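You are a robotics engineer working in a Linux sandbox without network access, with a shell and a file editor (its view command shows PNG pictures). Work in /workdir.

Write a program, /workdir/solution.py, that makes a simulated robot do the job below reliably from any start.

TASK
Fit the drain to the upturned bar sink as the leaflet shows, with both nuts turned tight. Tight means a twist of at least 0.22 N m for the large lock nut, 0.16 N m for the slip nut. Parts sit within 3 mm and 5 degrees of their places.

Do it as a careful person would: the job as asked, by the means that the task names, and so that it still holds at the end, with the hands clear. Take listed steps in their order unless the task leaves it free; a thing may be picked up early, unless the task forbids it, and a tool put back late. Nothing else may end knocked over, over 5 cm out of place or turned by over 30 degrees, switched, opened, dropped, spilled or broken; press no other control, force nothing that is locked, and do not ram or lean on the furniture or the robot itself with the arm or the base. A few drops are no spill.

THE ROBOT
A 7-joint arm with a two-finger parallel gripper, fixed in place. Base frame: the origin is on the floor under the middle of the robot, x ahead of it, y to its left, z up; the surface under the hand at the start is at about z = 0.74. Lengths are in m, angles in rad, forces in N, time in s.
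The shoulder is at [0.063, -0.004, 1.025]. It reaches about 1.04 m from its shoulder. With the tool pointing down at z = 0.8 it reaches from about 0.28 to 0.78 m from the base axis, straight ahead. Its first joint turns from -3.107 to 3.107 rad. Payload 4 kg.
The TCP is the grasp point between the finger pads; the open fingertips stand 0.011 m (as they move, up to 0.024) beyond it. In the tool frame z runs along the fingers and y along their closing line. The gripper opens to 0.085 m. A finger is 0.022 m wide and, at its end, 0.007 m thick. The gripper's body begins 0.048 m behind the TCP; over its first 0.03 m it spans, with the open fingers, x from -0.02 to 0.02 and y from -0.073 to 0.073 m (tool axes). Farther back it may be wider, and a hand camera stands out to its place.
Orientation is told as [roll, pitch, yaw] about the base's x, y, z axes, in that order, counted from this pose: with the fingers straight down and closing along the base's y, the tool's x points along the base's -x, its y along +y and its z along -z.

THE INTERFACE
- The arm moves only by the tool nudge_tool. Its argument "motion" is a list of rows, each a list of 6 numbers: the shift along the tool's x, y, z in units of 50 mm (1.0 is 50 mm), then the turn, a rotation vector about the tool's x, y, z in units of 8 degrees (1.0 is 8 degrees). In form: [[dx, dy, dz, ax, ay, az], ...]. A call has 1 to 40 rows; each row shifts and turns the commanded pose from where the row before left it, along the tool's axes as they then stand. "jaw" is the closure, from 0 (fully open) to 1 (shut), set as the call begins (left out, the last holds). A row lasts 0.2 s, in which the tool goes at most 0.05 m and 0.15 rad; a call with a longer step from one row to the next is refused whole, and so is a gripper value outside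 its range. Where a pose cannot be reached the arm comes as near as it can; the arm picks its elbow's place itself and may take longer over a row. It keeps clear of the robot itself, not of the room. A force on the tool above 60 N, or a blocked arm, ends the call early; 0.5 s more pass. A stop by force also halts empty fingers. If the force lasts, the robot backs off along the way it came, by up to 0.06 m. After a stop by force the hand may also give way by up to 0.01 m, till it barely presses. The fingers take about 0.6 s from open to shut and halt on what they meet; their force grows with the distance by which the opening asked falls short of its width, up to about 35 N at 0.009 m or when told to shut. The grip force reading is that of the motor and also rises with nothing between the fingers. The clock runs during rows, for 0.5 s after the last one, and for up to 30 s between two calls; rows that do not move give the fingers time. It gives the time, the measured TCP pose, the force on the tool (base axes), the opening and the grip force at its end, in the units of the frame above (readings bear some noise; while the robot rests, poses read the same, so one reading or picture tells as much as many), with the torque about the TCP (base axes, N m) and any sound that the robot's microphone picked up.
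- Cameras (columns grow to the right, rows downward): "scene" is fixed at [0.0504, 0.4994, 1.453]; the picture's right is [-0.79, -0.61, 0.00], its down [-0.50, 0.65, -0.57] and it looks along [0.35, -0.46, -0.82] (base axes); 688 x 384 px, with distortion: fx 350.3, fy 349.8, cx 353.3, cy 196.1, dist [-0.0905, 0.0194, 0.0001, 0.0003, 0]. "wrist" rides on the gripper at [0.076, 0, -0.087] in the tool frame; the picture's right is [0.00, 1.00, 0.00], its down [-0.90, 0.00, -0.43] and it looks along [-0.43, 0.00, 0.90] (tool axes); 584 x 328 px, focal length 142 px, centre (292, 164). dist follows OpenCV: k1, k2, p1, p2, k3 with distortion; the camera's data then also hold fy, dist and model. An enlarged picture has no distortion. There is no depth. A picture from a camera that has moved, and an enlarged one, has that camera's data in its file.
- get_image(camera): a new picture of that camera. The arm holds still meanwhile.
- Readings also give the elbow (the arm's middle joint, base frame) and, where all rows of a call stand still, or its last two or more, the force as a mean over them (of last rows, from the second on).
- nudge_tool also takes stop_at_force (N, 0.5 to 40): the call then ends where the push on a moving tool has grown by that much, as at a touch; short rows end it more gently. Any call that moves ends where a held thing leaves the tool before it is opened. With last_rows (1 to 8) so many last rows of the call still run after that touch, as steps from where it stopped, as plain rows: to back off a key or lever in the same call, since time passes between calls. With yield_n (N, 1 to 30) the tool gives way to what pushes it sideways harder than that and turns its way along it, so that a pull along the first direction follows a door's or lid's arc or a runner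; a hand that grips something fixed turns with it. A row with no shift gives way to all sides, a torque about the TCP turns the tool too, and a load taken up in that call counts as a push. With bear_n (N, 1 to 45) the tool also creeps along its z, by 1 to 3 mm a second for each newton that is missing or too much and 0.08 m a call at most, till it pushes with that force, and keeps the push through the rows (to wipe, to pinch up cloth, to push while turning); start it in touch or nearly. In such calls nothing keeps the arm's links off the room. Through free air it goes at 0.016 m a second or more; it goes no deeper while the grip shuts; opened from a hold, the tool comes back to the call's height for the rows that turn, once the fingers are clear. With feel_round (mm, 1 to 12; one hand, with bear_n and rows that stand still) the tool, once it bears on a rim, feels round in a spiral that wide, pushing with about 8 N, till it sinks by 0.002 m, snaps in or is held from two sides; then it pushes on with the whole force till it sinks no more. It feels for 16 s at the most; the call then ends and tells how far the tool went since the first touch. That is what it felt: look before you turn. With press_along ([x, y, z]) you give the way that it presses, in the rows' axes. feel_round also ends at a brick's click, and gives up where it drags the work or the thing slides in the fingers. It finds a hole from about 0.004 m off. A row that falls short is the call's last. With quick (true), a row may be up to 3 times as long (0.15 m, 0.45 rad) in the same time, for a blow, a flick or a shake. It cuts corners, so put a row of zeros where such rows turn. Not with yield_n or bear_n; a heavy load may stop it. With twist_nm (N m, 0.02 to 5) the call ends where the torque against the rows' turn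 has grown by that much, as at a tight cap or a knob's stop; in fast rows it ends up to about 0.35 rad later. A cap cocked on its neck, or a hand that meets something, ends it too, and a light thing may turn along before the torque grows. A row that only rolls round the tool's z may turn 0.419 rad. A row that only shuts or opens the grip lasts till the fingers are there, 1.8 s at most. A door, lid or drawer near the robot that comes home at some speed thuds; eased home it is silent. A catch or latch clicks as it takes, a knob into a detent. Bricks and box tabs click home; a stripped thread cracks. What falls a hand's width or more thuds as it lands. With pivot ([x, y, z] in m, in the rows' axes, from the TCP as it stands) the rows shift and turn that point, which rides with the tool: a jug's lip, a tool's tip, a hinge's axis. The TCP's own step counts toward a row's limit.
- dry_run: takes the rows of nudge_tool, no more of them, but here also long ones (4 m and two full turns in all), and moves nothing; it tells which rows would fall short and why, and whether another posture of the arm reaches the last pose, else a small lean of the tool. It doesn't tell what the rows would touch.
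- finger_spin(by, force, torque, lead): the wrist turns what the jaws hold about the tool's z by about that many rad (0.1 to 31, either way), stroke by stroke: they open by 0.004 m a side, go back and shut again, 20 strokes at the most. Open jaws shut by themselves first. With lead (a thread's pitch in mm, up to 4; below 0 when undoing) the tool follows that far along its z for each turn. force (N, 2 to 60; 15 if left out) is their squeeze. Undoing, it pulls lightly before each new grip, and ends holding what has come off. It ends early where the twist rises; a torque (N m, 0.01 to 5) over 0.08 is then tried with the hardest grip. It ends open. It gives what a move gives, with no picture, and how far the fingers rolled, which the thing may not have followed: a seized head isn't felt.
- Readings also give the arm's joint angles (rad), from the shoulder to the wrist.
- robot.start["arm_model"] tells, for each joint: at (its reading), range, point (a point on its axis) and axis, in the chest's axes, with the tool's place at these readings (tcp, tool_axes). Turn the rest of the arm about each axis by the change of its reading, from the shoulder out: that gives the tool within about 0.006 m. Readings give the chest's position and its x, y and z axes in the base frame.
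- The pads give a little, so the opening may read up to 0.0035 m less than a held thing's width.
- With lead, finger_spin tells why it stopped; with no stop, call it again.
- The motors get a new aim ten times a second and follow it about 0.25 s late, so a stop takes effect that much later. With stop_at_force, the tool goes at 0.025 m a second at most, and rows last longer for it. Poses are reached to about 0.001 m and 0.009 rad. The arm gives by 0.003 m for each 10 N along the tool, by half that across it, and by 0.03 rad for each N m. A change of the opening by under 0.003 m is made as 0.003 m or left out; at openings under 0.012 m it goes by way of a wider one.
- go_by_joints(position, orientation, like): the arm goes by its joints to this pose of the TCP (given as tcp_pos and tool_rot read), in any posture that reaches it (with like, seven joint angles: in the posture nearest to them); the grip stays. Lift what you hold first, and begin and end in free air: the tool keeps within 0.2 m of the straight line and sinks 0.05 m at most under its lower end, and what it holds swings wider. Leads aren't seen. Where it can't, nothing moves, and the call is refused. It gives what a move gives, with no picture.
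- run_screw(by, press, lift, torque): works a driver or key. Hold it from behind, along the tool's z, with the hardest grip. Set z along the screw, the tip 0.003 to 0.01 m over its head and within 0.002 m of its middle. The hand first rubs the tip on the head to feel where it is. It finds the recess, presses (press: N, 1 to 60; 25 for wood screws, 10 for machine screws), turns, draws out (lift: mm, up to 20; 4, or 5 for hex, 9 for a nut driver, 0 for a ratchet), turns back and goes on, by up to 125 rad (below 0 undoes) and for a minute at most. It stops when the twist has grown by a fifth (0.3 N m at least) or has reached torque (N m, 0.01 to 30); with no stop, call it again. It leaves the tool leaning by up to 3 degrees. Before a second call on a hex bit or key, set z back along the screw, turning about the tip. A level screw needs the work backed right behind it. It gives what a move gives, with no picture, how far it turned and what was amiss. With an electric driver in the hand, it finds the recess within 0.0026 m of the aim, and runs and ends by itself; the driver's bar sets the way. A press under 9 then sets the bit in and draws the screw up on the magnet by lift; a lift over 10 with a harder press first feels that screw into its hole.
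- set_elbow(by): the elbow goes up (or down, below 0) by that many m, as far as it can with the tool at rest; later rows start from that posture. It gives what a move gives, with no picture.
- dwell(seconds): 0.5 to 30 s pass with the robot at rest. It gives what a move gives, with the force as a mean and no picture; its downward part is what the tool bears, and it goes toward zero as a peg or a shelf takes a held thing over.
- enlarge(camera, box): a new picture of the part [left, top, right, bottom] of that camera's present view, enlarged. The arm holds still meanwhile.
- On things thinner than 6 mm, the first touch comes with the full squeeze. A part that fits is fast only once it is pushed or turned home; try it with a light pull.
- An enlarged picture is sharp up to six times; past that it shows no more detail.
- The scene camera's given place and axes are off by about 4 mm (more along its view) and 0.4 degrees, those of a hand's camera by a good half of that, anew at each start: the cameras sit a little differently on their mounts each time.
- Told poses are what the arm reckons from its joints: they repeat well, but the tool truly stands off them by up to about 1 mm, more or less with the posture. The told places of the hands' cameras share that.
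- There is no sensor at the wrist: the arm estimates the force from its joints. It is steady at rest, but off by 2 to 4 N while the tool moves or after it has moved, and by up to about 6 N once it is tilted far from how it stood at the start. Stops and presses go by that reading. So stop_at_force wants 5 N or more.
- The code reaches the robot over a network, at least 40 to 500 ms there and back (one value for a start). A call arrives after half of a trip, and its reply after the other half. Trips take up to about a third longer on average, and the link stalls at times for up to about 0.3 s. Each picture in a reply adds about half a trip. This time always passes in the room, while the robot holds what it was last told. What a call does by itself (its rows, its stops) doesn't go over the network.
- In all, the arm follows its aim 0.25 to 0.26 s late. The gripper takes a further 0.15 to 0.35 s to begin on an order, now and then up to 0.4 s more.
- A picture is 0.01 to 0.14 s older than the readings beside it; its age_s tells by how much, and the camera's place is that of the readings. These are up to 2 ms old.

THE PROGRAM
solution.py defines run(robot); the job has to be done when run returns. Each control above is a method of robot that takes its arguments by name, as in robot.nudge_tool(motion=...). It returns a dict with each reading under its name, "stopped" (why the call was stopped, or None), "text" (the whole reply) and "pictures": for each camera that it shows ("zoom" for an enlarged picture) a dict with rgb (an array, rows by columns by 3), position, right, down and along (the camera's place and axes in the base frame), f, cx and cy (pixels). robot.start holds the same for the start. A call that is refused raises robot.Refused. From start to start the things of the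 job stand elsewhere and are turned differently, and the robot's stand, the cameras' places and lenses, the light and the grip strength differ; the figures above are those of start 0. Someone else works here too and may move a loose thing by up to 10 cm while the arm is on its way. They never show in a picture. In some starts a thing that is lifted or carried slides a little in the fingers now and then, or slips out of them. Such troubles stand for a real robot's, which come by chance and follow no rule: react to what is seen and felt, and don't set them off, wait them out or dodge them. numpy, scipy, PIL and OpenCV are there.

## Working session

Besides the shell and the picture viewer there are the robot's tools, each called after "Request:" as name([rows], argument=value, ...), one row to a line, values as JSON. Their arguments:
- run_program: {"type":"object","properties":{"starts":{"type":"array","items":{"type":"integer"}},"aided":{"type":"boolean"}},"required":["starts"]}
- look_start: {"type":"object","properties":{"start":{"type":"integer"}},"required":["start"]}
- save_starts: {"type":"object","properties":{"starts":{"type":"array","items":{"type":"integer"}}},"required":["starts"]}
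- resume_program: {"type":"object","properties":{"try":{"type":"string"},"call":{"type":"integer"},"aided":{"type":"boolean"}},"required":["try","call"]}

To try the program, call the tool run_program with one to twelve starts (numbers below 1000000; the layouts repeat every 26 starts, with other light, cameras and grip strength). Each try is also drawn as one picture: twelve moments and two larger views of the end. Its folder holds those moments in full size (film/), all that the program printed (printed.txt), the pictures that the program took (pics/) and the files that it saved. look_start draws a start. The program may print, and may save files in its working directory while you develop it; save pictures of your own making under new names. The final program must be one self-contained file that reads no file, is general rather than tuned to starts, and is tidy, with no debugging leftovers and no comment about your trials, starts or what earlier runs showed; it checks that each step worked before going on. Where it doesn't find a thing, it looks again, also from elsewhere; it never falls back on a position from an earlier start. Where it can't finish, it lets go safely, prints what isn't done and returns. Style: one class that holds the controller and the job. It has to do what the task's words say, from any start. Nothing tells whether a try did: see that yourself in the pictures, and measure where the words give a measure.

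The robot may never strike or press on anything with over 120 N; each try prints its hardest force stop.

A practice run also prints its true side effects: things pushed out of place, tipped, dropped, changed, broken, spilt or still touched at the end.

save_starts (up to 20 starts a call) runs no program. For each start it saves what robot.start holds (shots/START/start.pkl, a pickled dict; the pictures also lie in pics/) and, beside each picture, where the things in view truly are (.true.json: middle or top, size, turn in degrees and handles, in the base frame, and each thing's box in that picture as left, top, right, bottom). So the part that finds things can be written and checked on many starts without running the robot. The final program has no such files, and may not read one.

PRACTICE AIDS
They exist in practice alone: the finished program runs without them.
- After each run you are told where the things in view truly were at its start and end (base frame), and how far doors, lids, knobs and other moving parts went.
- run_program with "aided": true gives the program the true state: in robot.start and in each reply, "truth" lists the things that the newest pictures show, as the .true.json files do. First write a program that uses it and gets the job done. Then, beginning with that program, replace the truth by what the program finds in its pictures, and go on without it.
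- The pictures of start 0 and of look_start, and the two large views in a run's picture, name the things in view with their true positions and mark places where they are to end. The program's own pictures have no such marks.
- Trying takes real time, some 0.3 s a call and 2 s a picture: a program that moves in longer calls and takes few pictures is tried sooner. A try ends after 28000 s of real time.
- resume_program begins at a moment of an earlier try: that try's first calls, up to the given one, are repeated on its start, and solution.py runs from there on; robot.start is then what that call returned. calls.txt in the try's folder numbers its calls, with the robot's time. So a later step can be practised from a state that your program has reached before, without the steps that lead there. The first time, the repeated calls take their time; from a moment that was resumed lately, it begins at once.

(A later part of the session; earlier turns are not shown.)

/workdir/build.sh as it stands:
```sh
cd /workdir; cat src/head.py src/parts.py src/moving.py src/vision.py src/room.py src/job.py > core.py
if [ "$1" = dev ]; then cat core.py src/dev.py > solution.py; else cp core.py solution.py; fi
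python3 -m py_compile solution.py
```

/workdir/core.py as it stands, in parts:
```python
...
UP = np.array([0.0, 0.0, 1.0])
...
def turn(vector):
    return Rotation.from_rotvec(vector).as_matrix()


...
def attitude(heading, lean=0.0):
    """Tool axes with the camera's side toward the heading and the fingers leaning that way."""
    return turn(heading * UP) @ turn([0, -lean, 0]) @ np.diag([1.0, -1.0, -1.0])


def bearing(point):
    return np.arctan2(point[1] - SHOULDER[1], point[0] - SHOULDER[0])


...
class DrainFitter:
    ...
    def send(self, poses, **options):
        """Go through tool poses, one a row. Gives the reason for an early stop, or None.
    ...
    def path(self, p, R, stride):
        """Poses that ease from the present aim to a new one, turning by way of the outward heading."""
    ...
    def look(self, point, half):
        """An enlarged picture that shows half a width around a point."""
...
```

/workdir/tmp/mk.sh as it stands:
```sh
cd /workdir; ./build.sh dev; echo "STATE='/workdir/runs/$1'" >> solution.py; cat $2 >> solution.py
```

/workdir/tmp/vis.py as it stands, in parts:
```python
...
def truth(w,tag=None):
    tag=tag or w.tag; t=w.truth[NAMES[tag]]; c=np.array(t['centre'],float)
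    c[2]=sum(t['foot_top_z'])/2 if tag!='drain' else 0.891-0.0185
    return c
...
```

Request:
run_program(starts=[144,155,156,157,158,159,160,161,162,163,164,165], aided=false)

```text
start 144: the program ran to its end; ended at 1073 s after 534 calls; force stops 0; side effects: none; picture: runs/056_start144/film.png
truly, at the start (base frame, m): rubber gasket middle [0.515, -0.085, 0.764], turned -90.0 degrees; fiber ring middle [0.605, -0.085, 0.763], turned -90.0 degrees; collared washer middle [0.602, -0.462, 0.761], turned 92.0 degrees; flanged tailpiece middle [0.68, -0.472, 0.791], turned -167.0 degrees; large lock nut middle [0.726, -0.116, 0.76], turned -109.0 degrees; slip nut middle [0.63, -0.6, 0.757], turned 145.0 degrees
truly, at the end (base frame, m): rubber gasket middle [0.605, -0.3, 0.856], turned -115.0 degrees; fiber ring middle [0.605, -0.3, 0.859], turned -51.0 degrees; flanged tailpiece middle [0.605, -0.3, 0.93], turned -137.0 degrees; large lock nut middle [0.605, -0.3, 0.866], turned -94.0 degrees; slip nut middle [0.605, -0.3, 0.89], turned 167.0 degrees; upturned bar sink middle [0.605, -0.3, 0.822], turned -91.0 degrees; sink drain board middle [0.605, -0.3, 0.752], turned -90.0 degrees; leaflet middle [0.877, -0.316, 0.873], turned -89.0 degrees
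Trouble with the fiber ring: the fiber ring slipped out of the fingers.
Trouble with the slip nut: stopped in row 5: the held thing left the tool; the commanded pose is now the measured one.
Trouble with the slip nut: the hand cannot get at the slip nut.
Trouble with the slip nut: the hand cannot get at the slip nut.
Trouble with the slip nut: the hand cannot get at the slip nut.
Trouble with the slip nut: the hand cannot get at the slip nut.
Trouble with the slip nut: the hand cannot get at the slip nut.
Trouble with the slip nut: the slip nut is no longer where it was.
Trouble with the slip nut: the hand cannot get at the slip nut.
The drain is fitted and both nuts are tight.

start 155: the program ran to its end; ended at 813 s after 431 calls; force stops 0; side effects: none; picture: runs/056_start155/film.png
truly, at the start (base frame, m): rubber gasket middle [0.515, 0.265, 0.764], turned -90.0 degrees; fiber ring middle [0.605, 0.265, 0.763], turned -90.0 degrees; collared washer middle [0.519, -0.114, 0.761], turned 3.0 degrees; flanged tailpiece middle [0.663, -0.118, 0.791], turned -92.0 degrees; large lock nut middle [0.708, 0.237, 0.76], turned 102.0 degrees; slip nut middle [0.59, -0.187, 0.761], turned 35.0 degrees; upturned bar sink middle [0.605, 0.05, 0.822], turned -90.0 degrees
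truly, at the end (base frame, m): rubber gasket middle [0.605, 0.049, 0.856], turned -89.0 degrees; fiber ring middle [0.606, 0.05, 0.859], turned -176.0 degrees; flanged tailpiece middle [0.605, 0.049, 0.93], turned -30.0 degrees; large lock nut middle [0.606, 0.05, 0.866], turned 63.0 degrees; slip nut middle [0.606, 0.05, 0.89], turned 58.0 degrees; upturned bar sink middle [0.606, 0.05, 0.822], turned -91.0 degrees; sink drain board middle [0.606, 0.05, 0.752], turned -90.0 degrees; leaflet middle [0.88, 0.076, 0.873], turned -92.0 degrees
The drain is fitted and both nuts are tight.

start 156: the program ran to its end; ended at 900 s after 477 calls; force stops 0; side effects: none; picture: runs/056_start156/film.png
truly, at the start (base frame, m): rubber gasket middle [0.685, -0.165, 0.764], turned 90.0 degrees; fiber ring middle [0.595, -0.165, 0.763], turned 90.0 degrees; collared washer middle [0.7, 0.213, 0.761], turned -73.0 degrees; flanged tailpiece middle [0.505, 0.265, 0.791], turned 90.0 degrees; large lock nut middle [0.507, -0.129, 0.76], turned 68.0 degrees; slip nut middle [0.672, 0.289, 0.761], turned -45.0 degrees; leaflet middle [0.323, 0.038, 0.873], turned 90.0 degrees; upturned bar sink middle [0.595, 0.05, 0.822], turned 90.0 degrees
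truly, at the end (base frame, m): rubber gasket middle [0.596, 0.05, 0.856], turned 94.0 degrees; fiber ring middle [0.596, 0.051, 0.859], turned -174.0 degrees; flanged tailpiece middle [0.596, 0.05, 0.93], turned 66.0 degrees; large lock nut middle [0.596, 0.05, 0.866], turned 117.0 degrees; slip nut middle [0.596, 0.05, 0.89], turned -49.0 degrees; upturned bar sink middle [0.596, 0.05, 0.822], turned 89.0 degrees; sink drain board middle [0.595, 0.05, 0.752], turned 90.0 degrees; leaflet middle [0.323, 0.038, 0.873], turned 90.0 degrees
The drain is fitted and both nuts are tight.

start 157: the program ran to its end; ended at 673 s after 323 calls; force stops 0; side effects: none; picture: runs/056_start157/film.png
truly, at the start (base frame, m): rubber gasket middle [0.515, -0.035, 0.764], turned -90.0 degrees; fiber ring middle [0.605, -0.035, 0.763], turned -90.0 degrees; collared washer middle [0.518, -0.525, 0.761], turned 12.0 degrees; flanged tailpiece middle [0.748, -0.431, 0.791], turned 14.0 degrees; large lock nut middle [0.723, -0.057, 0.76], turned -29.0 degrees; slip nut middle [0.622, -0.526, 0.761], turned 36.0 degrees; upturned bar sink middle [0.605, -0.25, 0.822], turned -90.0 degrees; sink drain board middle [0.605, -0.25, 0.752], turned -90.0 degrees
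truly, at the end (base frame, m): rubber gasket middle [0.605, -0.251, 0.856], turned -114.0 degrees; fiber ring middle [0.605, -0.25, 0.859], turned 154.0 degrees; flanged tailpiece middle [0.605, -0.25, 0.93], turned 16.0 degrees; large lock nut middle [0.605, -0.251, 0.866], turned -17.0 degrees; slip nut middle [0.605, -0.251, 0.89], turned 51.0 degrees; upturned bar sink middle [0.605, -0.251, 0.822], turned -91.0 degrees; sink drain board middle [0.605, -0.251, 0.752], turned -90.0 degrees; leaflet middle [0.88, -0.25, 0.873], turned -90.0 degrees
The drain is fitted and both nuts are tight.

start 158: the program ran to its end; ended at 829 s after 358 calls; force stops 0; side effects: none; picture: runs/056_start158/film.png
truly, at the start (base frame, m): rubber gasket middle [0.735, -0.115, 0.764], turned 90.0 degrees; fiber ring middle [0.645, -0.115, 0.763], turned 90.0 degrees; collared washer middle [0.532, 0.374, 0.761], turned -94.0 degrees; flanged tailpiece middle [0.555, 0.315, 0.791], turned 90.0 degrees; large lock nut middle [0.53, -0.093, 0.76], turned 131.0 degrees; slip nut middle [0.643, 0.271, 0.761], turned 49.0 degrees; leaflet middle [0.371, 0.078, 0.873], turned 89.0 degrees
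truly, at the end (base frame, m): rubber gasket middle [0.645, 0.1, 0.856], turned 85.0 degrees; fiber ring middle [0.645, 0.1, 0.859], turned -171.0 degrees; flanged tailpiece middle [0.645, 0.1, 0.93], turned 69.0 degrees; large lock nut middle [0.645, 0.1, 0.866], turned 136.0 degrees; slip nut middle [0.645, 0.1, 0.89], turned -21.0 degrees; upturned bar sink middle [0.645, 0.1, 0.822], turned 89.0 degrees; sink drain board middle [0.645, 0.1, 0.752], turned 90.0 degrees; leaflet middle [0.371, 0.078, 0.873], turned 89.0 degrees
The drain is fitted and both nuts are tight.

start 159: the program ran to its end; ended at 830 s after 442 calls; force stops 0; side effects: none; picture: runs/056_start159/film.png
truly, at the start (base frame, m): rubber gasket middle [0.565, 0.015, 0.764], turned -90.0 degrees; fiber ring middle [0.655, 0.015, 0.763], turned -90.0 degrees; collared washer middle [0.575, -0.388, 0.761], turned -54.0 degrees; flanged tailpiece middle [0.678, -0.375, 0.791], turned 165.0 degrees; large lock nut middle [0.745, 0.015, 0.76], turned -90.0 degrees; slip nut middle [0.618, -0.484, 0.761], turned -24.0 degrees; upturned bar sink middle [0.655, -0.2, 0.822], turned -90.0 degrees; sink drain board middle [0.655, -0.2, 0.752], turned -90.0 degrees
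truly, at the end (base frame, m): rubber gasket middle [0.655, -0.201, 0.856], turned -111.0 degrees; fiber ring middle [0.655, -0.201, 0.859], turned 163.0 degrees; flanged tailpiece middle [0.656, -0.2, 0.93], turned -165.0 degrees; large lock nut middle [0.655, -0.2, 0.866], turned -100.0 degrees; slip nut middle [0.655, -0.2, 0.89], turned -4.0 degrees; upturned bar sink middle [0.655, -0.2, 0.822], turned -91.0 degrees; sink drain board middle [0.655, -0.2, 0.752], turned -90.0 degrees; leaflet middle [0.93, -0.2, 0.873], turned -90.0 degrees
Trouble with the lock nut: the lock nut is no longer where it was.
The drain is fitted and both nuts are tight.

start 160: the program ran to its end; ended at 864 s after 392 calls; force stops 0; side effects: none; picture: runs/056_start160/film.png
truly, at the start (base frame, m): rubber gasket middle [0.515, -0.085, 0.764], turned -90.0 degrees; fiber ring middle [0.605, -0.085, 0.763], turned -90.0 degrees; collared washer middle [0.484, -0.478, 0.761], turned -28.0 degrees; flanged tailpiece middle [0.695, -0.515, 0.791], turned -90.0 degrees; large lock nut middle [0.695, -0.085, 0.76], turned -90.0 degrees; slip nut middle [0.591, -0.488, 0.761], turned -108.0 degrees
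truly, at the end (base frame, m): rubber gasket middle [0.605, -0.301, 0.856], turned -122.0 degrees; fiber ring middle [0.605, -0.301, 0.859], turned -41.0 degrees; flanged tailpiece middle [0.605, -0.3, 0.93], turned -104.0 degrees; large lock nut middle [0.605, -0.3, 0.866], turned -108.0 degrees; slip nut middle [0.605, -0.3, 0.89], turned -78.0 degrees; upturned bar sink middle [0.605, -0.3, 0.822], turned -91.0 degrees; sink drain board middle [0.605, -0.3, 0.752], turned -90.0 degrees; leaflet middle [0.869, -0.3, 0.873], turned -89.0 degrees
Trouble with the tailpiece: the tailpiece is not seen in the fingers.
The drain is fitted and both nuts are tight.

start 161: the program ran to its end; ended at 780 s after 338 calls; force stops 0; side effects: none; picture: runs/056_start161/film.png
truly, at the start (base frame, m): rubber gasket middle [0.735, -0.115, 0.764], turned 90.0 degrees; fiber ring middle [0.645, -0.115, 0.763], turned 90.0 degrees; collared washer middle [0.577, 0.358, 0.761], turned -99.0 degrees; flanged tailpiece middle [0.568, 0.272, 0.791], turned 44.0 degrees; large lock nut middle [0.555, -0.115, 0.76], turned 90.0 degrees; slip nut middle [0.672, 0.386, 0.761], turned -85.0 degrees; leaflet middle [0.379, 0.112, 0.873], turned 92.0 degrees; upturned bar sink middle [0.645, 0.1, 0.822], turned 90.0 degrees; sink drain board middle [0.645, 0.1, 0.752], turned 90.0 degrees
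truly, at the end (base frame, m): rubber gasket middle [0.645, 0.1, 0.856], turned 102.0 degrees; fiber ring middle [0.645, 0.101, 0.859], turned -170.0 degrees; flanged tailpiece middle [0.645, 0.1, 0.93], turned 5.0 degrees; large lock nut middle [0.645, 0.1, 0.866], turned 108.0 degrees; slip nut middle [0.645, 0.1, 0.89], turned -99.0 degrees; upturned bar sink middle [0.645, 0.1, 0.822], turned 89.0 degrees; sink drain board middle [0.645, 0.1, 0.752], turned 90.0 degrees; leaflet middle [0.379, 0.112, 0.873], turned 92.0 degrees
The drain is fitted and both nuts are tight.

start 162: the program ran to its end; ended at 810 s after 371 calls; force stops 0; side effects: none; picture: runs/056_start162/film.png
truly, at the start (base frame, m): rubber gasket middle [0.515, 0.015, 0.764], turned -90.0 degrees; fiber ring middle [0.605, 0.015, 0.763], turned -90.0 degrees; collared washer middle [0.514, -0.469, 0.761], turned 116.0 degrees; flanged tailpiece middle [0.73, -0.377, 0.791], turned -114.0 degrees; large lock nut middle [0.695, 0.015, 0.76], turned -90.0 degrees; slip nut middle [0.596, -0.374, 0.761], turned -164.0 degrees
truly, at the end (base frame, m): rubber gasket middle [0.605, -0.201, 0.856], turned -114.0 degrees; fiber ring middle [0.606, -0.2, 0.859], turned 162.0 degrees; flanged tailpiece middle [0.606, -0.2, 0.93], turned -105.0 degrees; large lock nut middle [0.605, -0.2, 0.866], turned -134.0 degrees; slip nut middle [0.605, -0.2, 0.89], turned -109.0 degrees; upturned bar sink middle [0.605, -0.2, 0.822], turned -91.0 degrees; sink drain board middle [0.605, -0.201, 0.752], turned -90.0 degrees; leaflet middle [0.875, -0.168, 0.873], turned -91.0 degrees
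The drain is fitted and both nuts are tight.

start 163: the program ran to its end; ended at 694 s after 331 calls; force stops 0; side effects: none; picture: runs/056_start163/film.png
truly, at the start (base frame, m): rubber gasket middle [0.515, 0.015, 0.764], turned -90.0 degrees; fiber ring middle [0.605, 0.015, 0.763], turned -90.0 degrees; collared washer middle [0.505, -0.368, 0.761], turned -153.0 degrees; flanged tailpiece middle [0.66, -0.42, 0.791], turned -103.0 degrees; large lock nut middle [0.695, 0.015, 0.76], turned -90.0 degrees; slip nut middle [0.589, -0.389, 0.761], turned 158.0 degrees; upturned bar sink middle [0.605, -0.2, 0.822], turned -90.0 degrees
truly, at the end (base frame, m): rubber gasket middle [0.606, -0.201, 0.856], turned -111.0 degrees; fiber ring middle [0.605, -0.201, 0.859], turned 161.0 degrees; flanged tailpiece middle [0.605, -0.2, 0.93], turned -88.0 degrees; large lock nut middle [0.605, -0.201, 0.866], turned -132.0 degrees; slip nut middle [0.605, -0.201, 0.89], turned -169.0 degrees; upturned bar sink middle [0.605, -0.201, 0.822], turned -91.0 degrees; sink drain board middle [0.605, -0.201, 0.752], turned -90.0 degrees; leaflet middle [0.88, -0.2, 0.873], turned -90.0 degrees
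The drain is fitted and both nuts are tight.

start 164: the program ran to its end; ended at 1311 s after 516 calls; force stops 0; side effects: none; picture: runs/056_start164/film.png
truly, at the start (base frame, m): rubber gasket middle [0.565, 0.015, 0.764], turned -90.0 degrees; fiber ring middle [0.655, 0.015, 0.763], turned -90.0 degrees; collared washer middle [0.572, -0.436, 0.761], turned -153.0 degrees; flanged tailpiece middle [0.785, -0.378, 0.791], turned 139.0 degrees; large lock nut middle [0.777, -0.016, 0.76], turned -35.0 degrees; slip nut middle [0.655, -0.415, 0.761], turned -90.0 degrees
truly, at the end (base frame, m): rubber gasket middle [0.655, -0.2, 0.856], turned -111.0 degrees; fiber ring middle [0.655, -0.2, 0.859], turned 163.0 degrees; collared washer middle [0.655, -0.2, 0.892], turned -121.0 degrees; flanged tailpiece middle [0.8, -0.373, 0.769], turned -120.0 degrees; large lock nut middle [0.655, -0.2, 0.866], turned -18.0 degrees; slip nut middle [0.655, -0.415, 0.761], turned -90.0 degrees; upturned bar sink middle [0.655, -0.2, 0.822], turned -91.0 degrees; sink drain board middle [0.655, -0.2, 0.752], turned -90.0 degrees; leaflet middle [0.932, -0.208, 0.873], turned -91.0 degrees
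Trouble with the tailpiece: the tailpiece is not seen in the fingers.
Trouble with the tailpiece: the tailpiece was not found.
Trouble with the tailpiece: the tailpiece was not found.
Trouble with the tailpiece: the tailpiece was not found.
Trouble with the tailpiece: the tailpiece was not found.
Trouble with the tailpiece: the tailpiece was not found.
Trouble with the tailpiece: the tailpiece was not found.
Trouble with the tailpiece: the tailpiece is no longer where it was.
Trouble with the tailpiece: the tailpiece was not found.
Stopped: the tailpiece could not be fitted. Not done: tailpiece, slip nut

start 165: the program ran to its end; ended at 705 s after 333 calls; force stops 0; side effects: none; picture: runs/056_start165/film.png
truly, at the start (base frame, m): rubber gasket middle [0.515, 0.065, 0.764], turned -90.0 degrees; fiber ring middle [0.605, 0.065, 0.763], turned -90.0 degrees; collared washer middle [0.496, -0.316, 0.761], turned -52.0 degrees; flanged tailpiece middle [0.732, -0.36, 0.791], turned -115.0 degrees; large lock nut middle [0.74, 0.049, 0.76], turned 1.0 degrees; slip nut middle [0.652, -0.373, 0.761], turned 2.0 degrees; upturned bar sink middle [0.605, -0.15, 0.822], turned -90.0 degrees; sink drain board middle [0.605, -0.15, 0.752], turned -90.0 degrees
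truly, at the end (base frame, m): rubber gasket middle [0.606, -0.15, 0.856], turned -112.0 degrees; fiber ring middle [0.605, -0.15, 0.859], turned 177.0 degrees; flanged tailpiece middle [0.605, -0.15, 0.93], turned -101.0 degrees; large lock nut middle [0.605, -0.15, 0.866], turned -61.0 degrees; slip nut middle [0.605, -0.15, 0.89], turned -1.0 degrees; upturned bar sink middle [0.605, -0.15, 0.822], turned -91.0 degrees; sink drain board middle [0.605, -0.15, 0.752], turned -90.0 degrees; leaflet middle [0.881, -0.174, 0.873], turned -90.0 degrees
Trouble with the lock nut: the lock nut is no longer where it was.
The drain is fitted and both nuts are tight.
```

```bash
cd /workdir
cat > tmp/ps.py <<'EOF'
import cv2, numpy as np, sys, glob
run=sys.argv[1]; lo,hi=int(sys.argv[2]),int(sys.argv[3]); ims=[]
for f in sorted(glob.glob('/workdir/runs/%s/pics/*_zoom.png'%run)):
    n=int(f.split('/')[-1].split('_')[0])
    if lo<=n<=hi:
        im=cv2.resize(cv2.imread(f),(498,280)); cv2.putText(im,str(n),(5,20),0,0.7,(0,255,255),2); ims.append(im)
ims=ims[:12]
while len(ims)%3: ims.append(0*ims[0])
cv2.imwrite(sys.argv[4] if len(sys.argv)>4 else '/workdir/tmp/a.png',np.vstack([np.hstack(ims[i:i+3]) for i in range(0,len(ims),3)]))
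EOF
for r in 056_start164 056_start160 056_start144; do ls runs/$r/pics | grep zoom.png | sed 's/_zoom.png//' | tr '\n' ' '; echo; grep enlarge runs/$r/calls.txt | awk '{printf "%s@%s ", $1, int($2)}'; echo; echo; done
```

```text
009 011 014 016 019 025 029 037 042 050 054 058 061 063 073 083 089 096 099 103 105 107 114 118 127 132 138 142 145 147 150 160 215 223 228 234 237 241 243 245 254 263 267 274 277 280 296 298 302 305 309 312 315 319 322 325 329 334 336 340 344 347 350 353 357 360 363 366 372 374 378 381 384 388 391 394 397 401 404 409 411 415 418 422 425 428 431 434 438 441 446 448 452 455 459 462 465 468 471 475 478 483 485 489 492 495 499 502 505 508 511 514 520 522 526 529 532 536 543 546 550 553 556 559 562 565 569 572 575 
7@25 9@28 11@33 13@38 15@43 19@51 22@60 28@73 32@85 38@96 41@100 44@107 46@109 48@112 56@122 64@139 68@152 74@162 77@166 80@175 82@177 84@179 90@188 94@192 101@208 105@219 111@229 114@233 117@240 119@243 121@245 130@259 178@391 186@407 190@416 196@426 199@431 202@441 204@443 206@446 215@457 223@474 227@481 233@495 236@499 239@508 253@547 255@550 259@557 262@562 265@572 268@584 271@596 274@606 277@618 280@628 283@638 288@654 290@658 294@666 297@670 300@680 303@691 306@703 309@712 312@724 315@734 318@745 323@761 325@765 329@772 332@776 335@785 338@796 341@808 344@818 347@829 350@839 353@848 358@864 360@867 364@874 367@878 370@888 373@899 376@910 379@919 382@929 385@939 388@948 393@963 395@967 399@975 402@979 405@988 408@999 411@1011 414@1019 417@1030 420@1040 423@1049 428@1066 430@1069 434@1076 437@1081 440@1090 443@1101 446@1113 449@1122 452@1133 455@1143 458@1153 463@1168 465@1171 469@1178 472@1183 475@1192 479@1205 486@1221 488@1224 492@1233 495@1238 498@1247 501@1258 504@1270 507@1279 510@1290 513@1300 516@1310 

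008 010 013 015 018 024 028 036 042 049 053 057 060 062 072 087 095 100 107 111 114 116 119 125 130 138 143 150 153 156 159 161 171 216 224 229 235 238 242 244 246 255 264 268 275 278 281 283 286 294 296 298 307 322 324 328 332 339 342 345 347 349 359 367 371 378 381 384 386 388 399 441 
6@22 8@25 10@30 12@35 14@40 18@49 21@59 27@71 31@83 37@94 40@98 43@105 45@108 47@110 55@121 67@144 74@158 78@171 84@181 87@185 90@192 92@195 94@197 100@205 104@210 111@225 115@235 121@245 124@249 127@257 129@259 131@262 140@275 179@401 187@417 191@426 197@437 200@442 203@451 205@453 207@456 216@468 224@485 228@492 234@505 237@509 240@518 242@521 244@523 252@535 254@537 256@540 264@552 278@592 280@596 284@603 288@610 294@624 297@628 300@637 302@639 304@642 313@654 321@670 325@679 331@689 334@694 337@703 339@706 341@708 351@730 390@860 

009 011 014 016 019 024 028 038 043 051 055 059 062 064 073 088 098 103 110 114 128 130 134 139 146 149 152 155 157 163 168 176 180 187 190 194 196 198 208 281 292 296 302 305 309 311 313 322 333 337 343 347 350 352 354 363 374 377 380 385 391 394 405 408 412 419 421 425 433 435 439 446 448 453 460 462 466 474 476 480 484 493 495 500 507 509 513 517 524 527 530 532 534 544 586 
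7@25 9@28 11@33 13@37 15@42 19@51 22@60 29@74 33@86 39@96 42@99 45@107 47@109 49@111 57@121 69@141 77@155 81@168 87@177 90@181 101@204 103@207 107@214 111@224 117@234 120@238 123@241 125@243 127@245 133@254 137@259 144@274 148@284 154@294 157@297 160@305 162@307 164@309 173@321 239@482 248@498 252@508 258@519 261@524 264@532 266@535 268@537 277@548 286@564 290@572 296@584 299@588 302@597 304@599 306@601 315@613 324@627 327@631 330@641 334@655 340@665 343@669 353@688 355@691 359@698 365@713 367@716 371@724 377@738 379@741 383@749 389@762 391@766 395@772 401@786 403@790 407@798 413@811 415@815 419@822 423@829 431@847 433@850 437@857 443@871 445@874 449@883 453@889 459@900 462@904 465@914 467@916 469@919 479@941 518@1069 
```

View /workdir/runs/056_start164/film.png

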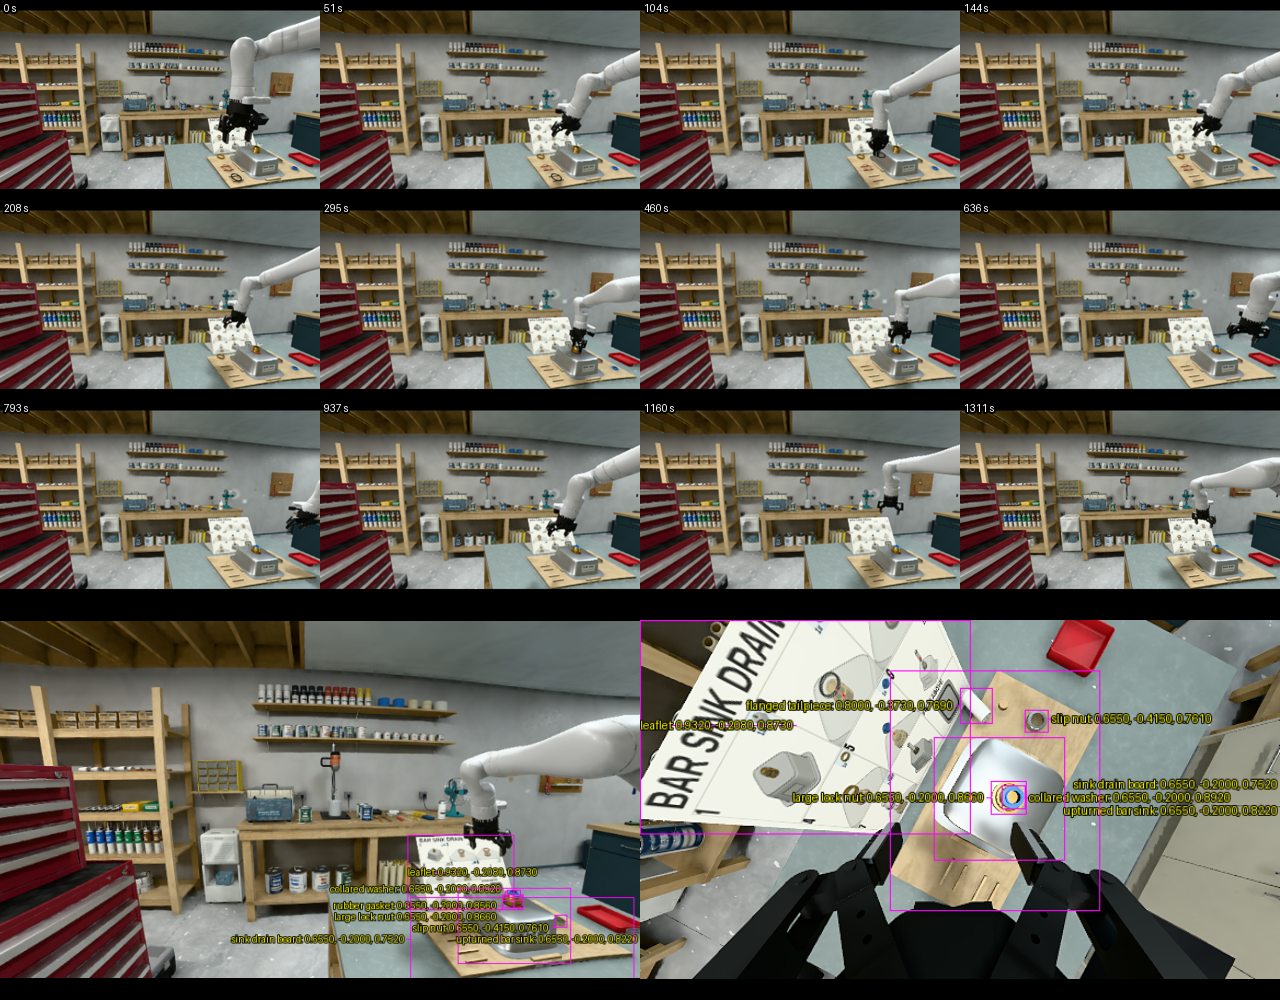

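```bash
cd /workdir && python3 tmp/ps.py 056_start164 263 305 tmp/a.png; python3 tmp/ps.py 056_start160 264 359 tmp/b.png; sed -n 224,256p runs/056_start164/calls.txt | tr '\n' '|'
```

```text
224 477.6 s nudge_tool|225 479.4 s nudge_tool|226 481.6 s nudge_tool|227 481.9 s enlarge|228 485.1 s nudge_tool|229 486.2 s nudge_tool|230 489.0 s nudge_tool|231 491.9 s nudge_tool|232 494.9 s nudge_tool|233 495.1 s enlarge|234 497.5 s nudge_tool|235 498.9 s nudge_tool|236 499.2 s enlarge|237 503.1 s nudge_tool|238 507.9 s nudge_tool|239 508.1 s enlarge|240 511.9 s nudge_tool|241 514.2 s go_by_joints|242 515.4 s nudge_tool|243 522.9 s nudge_tool|244 526.9 s nudge_tool|245 530.5 s nudge_tool|246 532.5 s nudge_tool|247 533.8 s nudge_tool|248 536.1 s nudge_tool|249 537.9 s nudge_tool|250 542.1 s go_by_joints|251 543.3 s nudge_tool|252 546.9 s nudge_tool|253 547.1 s enlarge|254 550.3 s nudge_tool|255 550.6 s enlarge|256 552.5 s nudge_tool|
```

View /workdir/tmp/a.png

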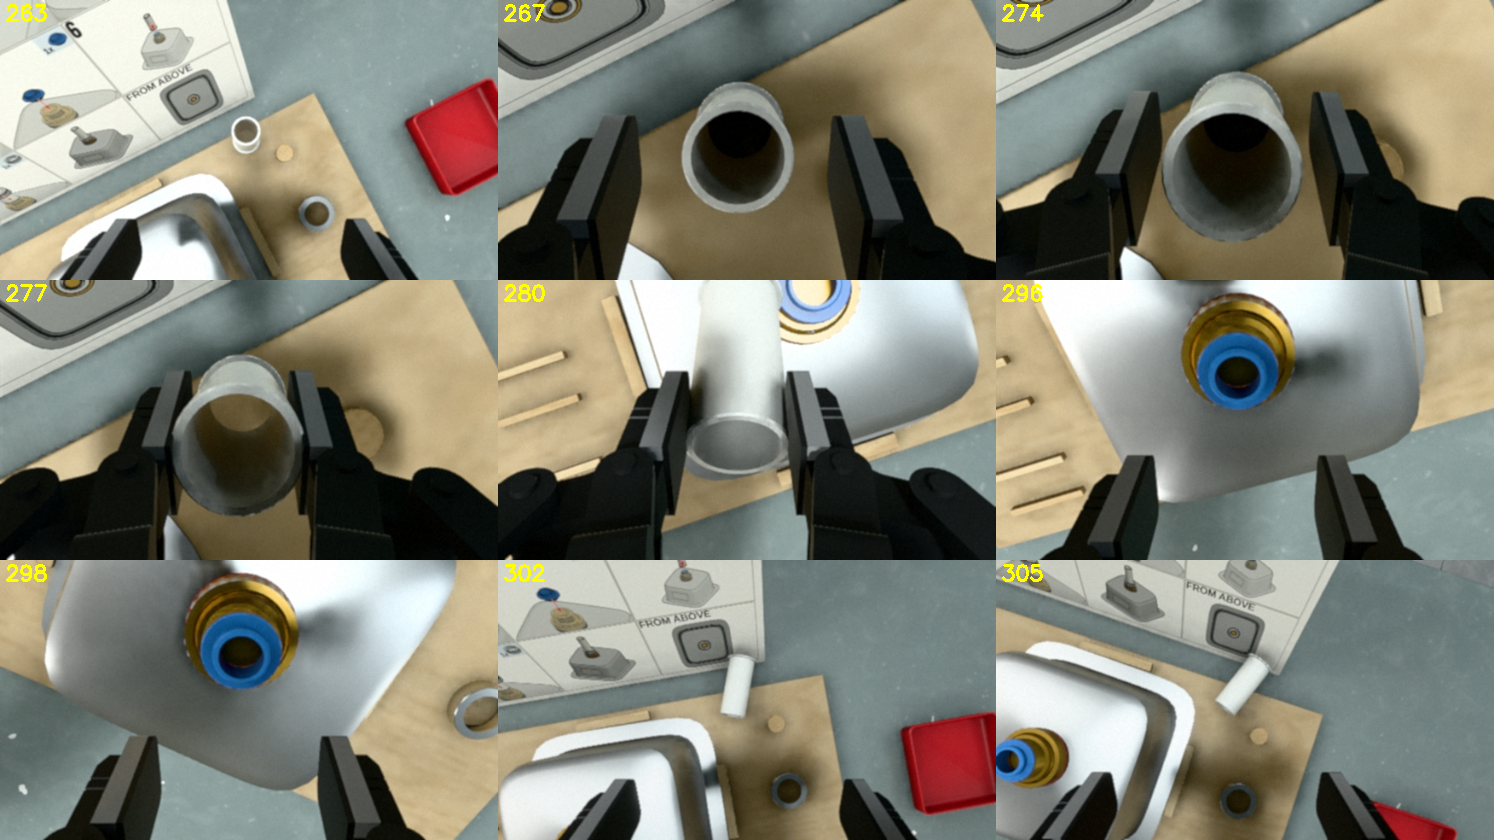

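View /workdir/tmp/b.png

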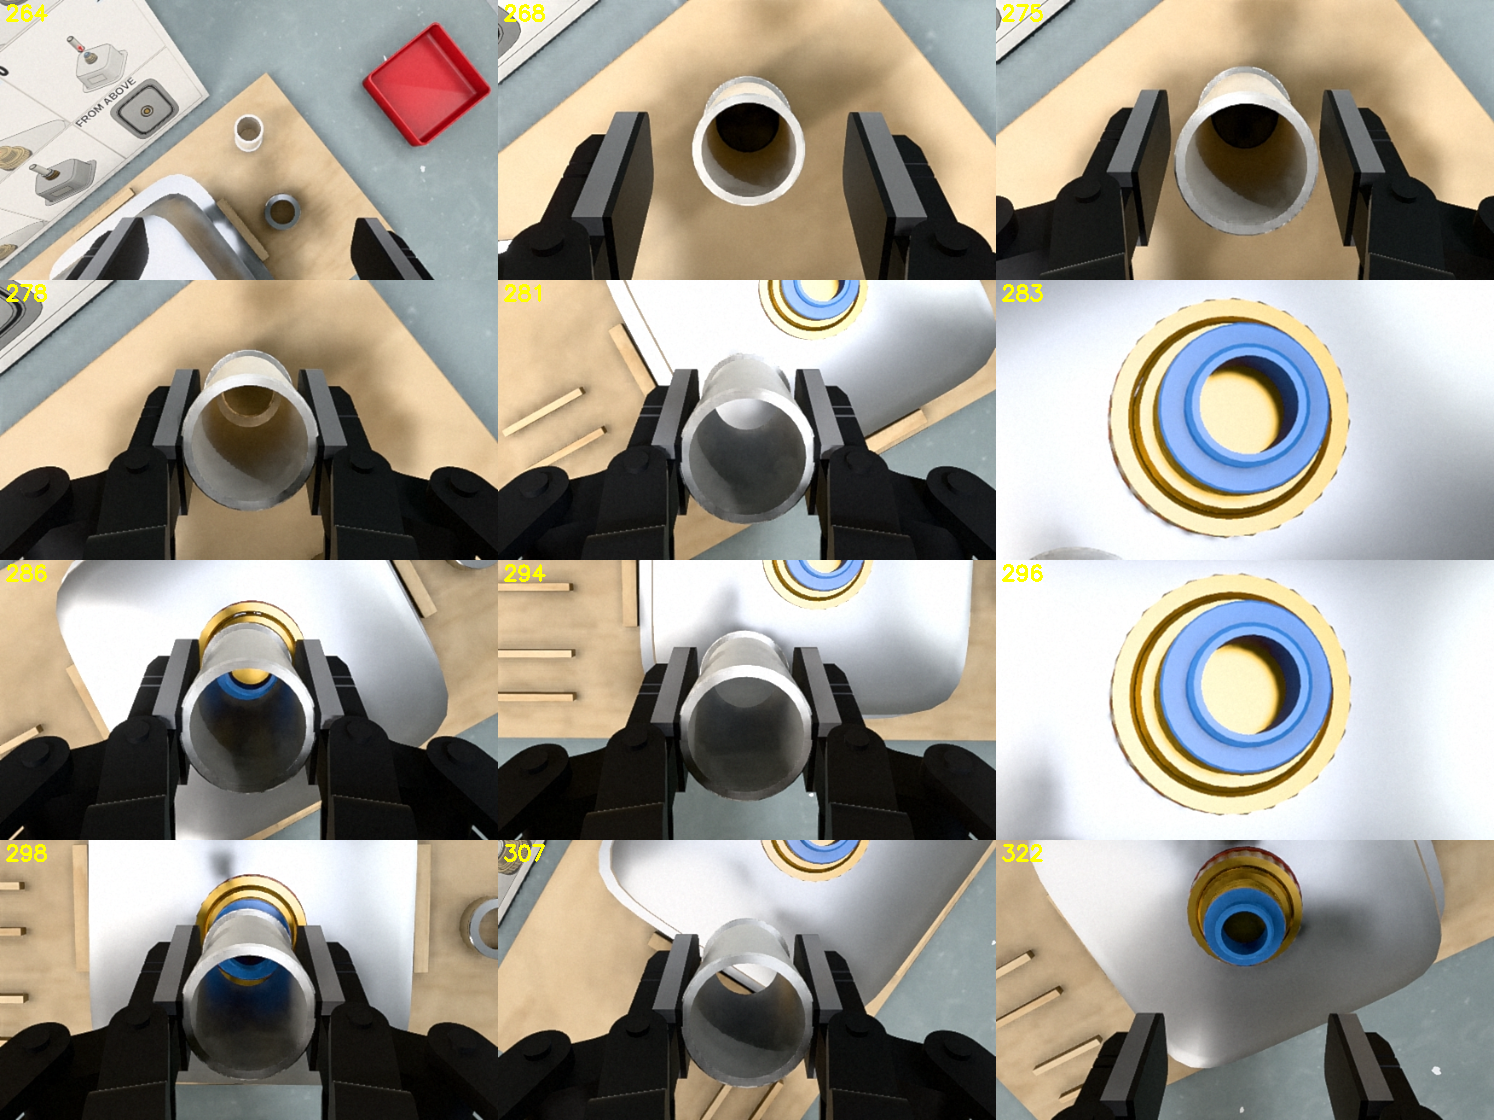

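```bash
cd /workdir && cat > tmp/carry2.py <<'EOF'

def run(robot):
    o = Log(robot)
    o.say('START', robot.start['text'][:600].replace('\n', ' | '), robot.start.get('truth') and [t for t in robot.start['truth'] if 'tail' in t['name']])
    o.middle = np.array([0.655, -0.2, 0]); o.board_axes = turn(-np.pi / 2 * UP); o.held = True
    lean = np.arccos(-o.R[2, 2]); o.say('lean', np.degrees(lean))
    heading = bearing(o.middle)
    R = attitude(heading, lean)
    def tail():
        o.look(o.p + 0.04 * o.R[:, 2], 0.08); t = o.truth.get('flanged tailpiece'); o.say(F(o.p * 1e3), F(o.force), t)
    tail()
    foot = np.array(o.truth['flanged tailpiece']['centre']) - o.p
    foot = R @ o.R.T @ foot
    p = o.middle + turn(heading * UP) @ [-0.05, 0.035, 0] - foot; p[2] = o.p[2]
    poses = o.path(p, R, 0.015)
    for i in range(0, len(poses), 3):
        o.send(poses[i:i + 3]); tail()
EOF
sh tmp/mk.sh none tmp/carry2.py; python3 tmp/ps.py 056_start144 374 440 tmp/a.png;  python3 tmp/ps.py 056_start144 474 534 tmp/b.png
```

```text
(no output)
```

Request:
resume_program(try="056_start164", call=237, aided=true)

```text
start 164: the program ran to its end; ended at 516 s after 15 calls; force stops 0; side effects: drain tail is still touched; picture: runs/057_start164/film.png
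truly, at the start (base frame, m): rubber gasket middle [0.565, 0.015, 0.764], turned -90.0 degrees; fiber ring middle [0.655, 0.015, 0.763], turned -90.0 degrees; collared washer middle [0.572, -0.436, 0.761], turned -153.0 degrees; flanged tailpiece middle [0.785, -0.378, 0.791], turned 139.0 degrees; large lock nut middle [0.777, -0.016, 0.76], turned -35.0 degrees; slip nut middle [0.655, -0.415, 0.761], turned -90.0 degrees
truly, at the end (base frame, m): rubber gasket middle [0.654, -0.2, 0.856], turned -111.0 degrees; collared washer middle [0.654, -0.2, 0.892], turned -121.0 degrees; flanged tailpiece middle [0.637, -0.156, 0.941], turned 141.0 degrees; large lock nut middle [0.655, -0.2, 0.866], turned -18.0 degrees; slip nut middle [0.655, -0.415, 0.761], turned -90.0 degrees; upturned bar sink middle [0.655, -0.2, 0.822], turned -91.0 degrees; sink drain board middle [0.655, -0.2, 0.752], turned -90.0 degrees; leaflet middle [0.932, -0.208, 0.873], turned -91.0 degrees
```

```bash
cd /workdir && cut -c1-700 runs/057_start164/log.txt
```

```text
  0     0 START time: 503.1 | tcp_pos: [0.7833, -0.3769, 0.9798] | tool_rot: [0.002, 0.438, 2.665] | force: [-0.7, -0.2, -1.5] | moment: [-0.03, -0.16, 0.18] | grip_width: 0.0308 | finger_force: 25.4 | joint angles: [-0.461, 1.084, 0.127, 0.365, -0.126, 1.258, 0.031] | elbow: [0.3909, -0.1709, 1.221] | joints allow a turn about the tool's z of: [3.142, -3.142] | chest position: [0.0001, 0.0, 1.0249] | chest axes: [[1.0, 0.0, 0.0], [0.0, 1.0, 0.0], [0.0, 0.0, 1.0]] [{'name': 'flanged tailpiece', 'centre': [0.785, -0.378, 0.932], 'size': [0.037, 0.037, 0.075], 'yaw': 138.0, 'tilt': 1, 'foot_top_z': [0.894, 0.97]}]
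  0     0 lean 25.095796101768677
  1     0 [783.3, -376.9, 979.8] [-0.7, -0.2, -1.5] {'name': 'flanged tailpiece', 'centre': [0.786, -0.378, 0.932], 'size': [0.037, 0.037, 0.075], 'yaw': 138.0, 'tilt': 1, 'foot_top_z': [0.894, 0.97]}
  2   505   ELBOW [0.3779, -0.1571, 1.2519] [-0.443, 0.998, 0.124, 0.546, -0.12, 1.162, 0.042]
  3   505 [772.7, -363.1, 980.8] [0.1, 0.2, -1.5] {'name': 'flanged tailpiece', 'centre': [0.775, -0.364, 0.933], 'size': [0.037, 0.037, 0.075], 'yaw': 139.0, 'tilt': 1, 'foot_top_z': [0.895, 0.97]}
  5   507 [744.7, -325.4, 980.1] [0.1, -0.1, -1.3] {'name': 'flanged tailpiece', 'centre': [0.747, -0.327, 0.932], 'size': [0.037, 0.037, 0.075], 'yaw': 140.0, 'tilt': 1, 'foot_top_z': [0.895, 0.97]}
  7   509 [706.3, -272.6, 980.8] [0.5, 0.9, -0.9] {'name': 'flanged tailpiece', 'centre': [0.708, -0.274, 0.933], 'size': [0.037, 0.037, 0.075], 'yaw': 142.0, 'tilt': 1, 'foot_top_z': [0.895, 0.97]}
  9   510 [666.9, -219.8, 982.3] [0.9, -2.7, -1.4] {'name': 'flanged tailpiece', 'centre': [0.671, -0.222, 0.934], 'size': [0.037, 0.037, 0.075], 'yaw': 144.0, 'tilt': 4, 'foot_top_z': [0.896, 0.973]}
 11   512 [634.8, -172.6, 981.7] [2.3, 1.0, -0.8] {'name': 'flanged tailpiece', 'centre': [0.654, -0.18, 0.94], 'size': [0.037, 0.037, 0.075], 'yaw': 140.0, 'tilt': 42, 'foot_top_z': [0.897, 0.983]}
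 13   514 [617.0, -151.2, 980.7] [-0.1, 0.0, -1.6] {'name': 'flanged tailpiece', 'centre': [0.638, -0.158, 0.941], 'size': [0.037, 0.037, 0.075], 'yaw': 141.0, 'tilt': 44, 'foot_top_z': [0.898, 0.983]}
 15   515 [616.3, -149.3, 980.7] [-0.4, -0.4, -0.8] {'name': 'flanged tailpiece', 'centre': [0.637, -0.156, 0.941], 'size': [0.037, 0.037, 0.075], 'yaw': 141.0, 'tilt': 44, 'foot_top_z': [0.898, 0.983]}
```

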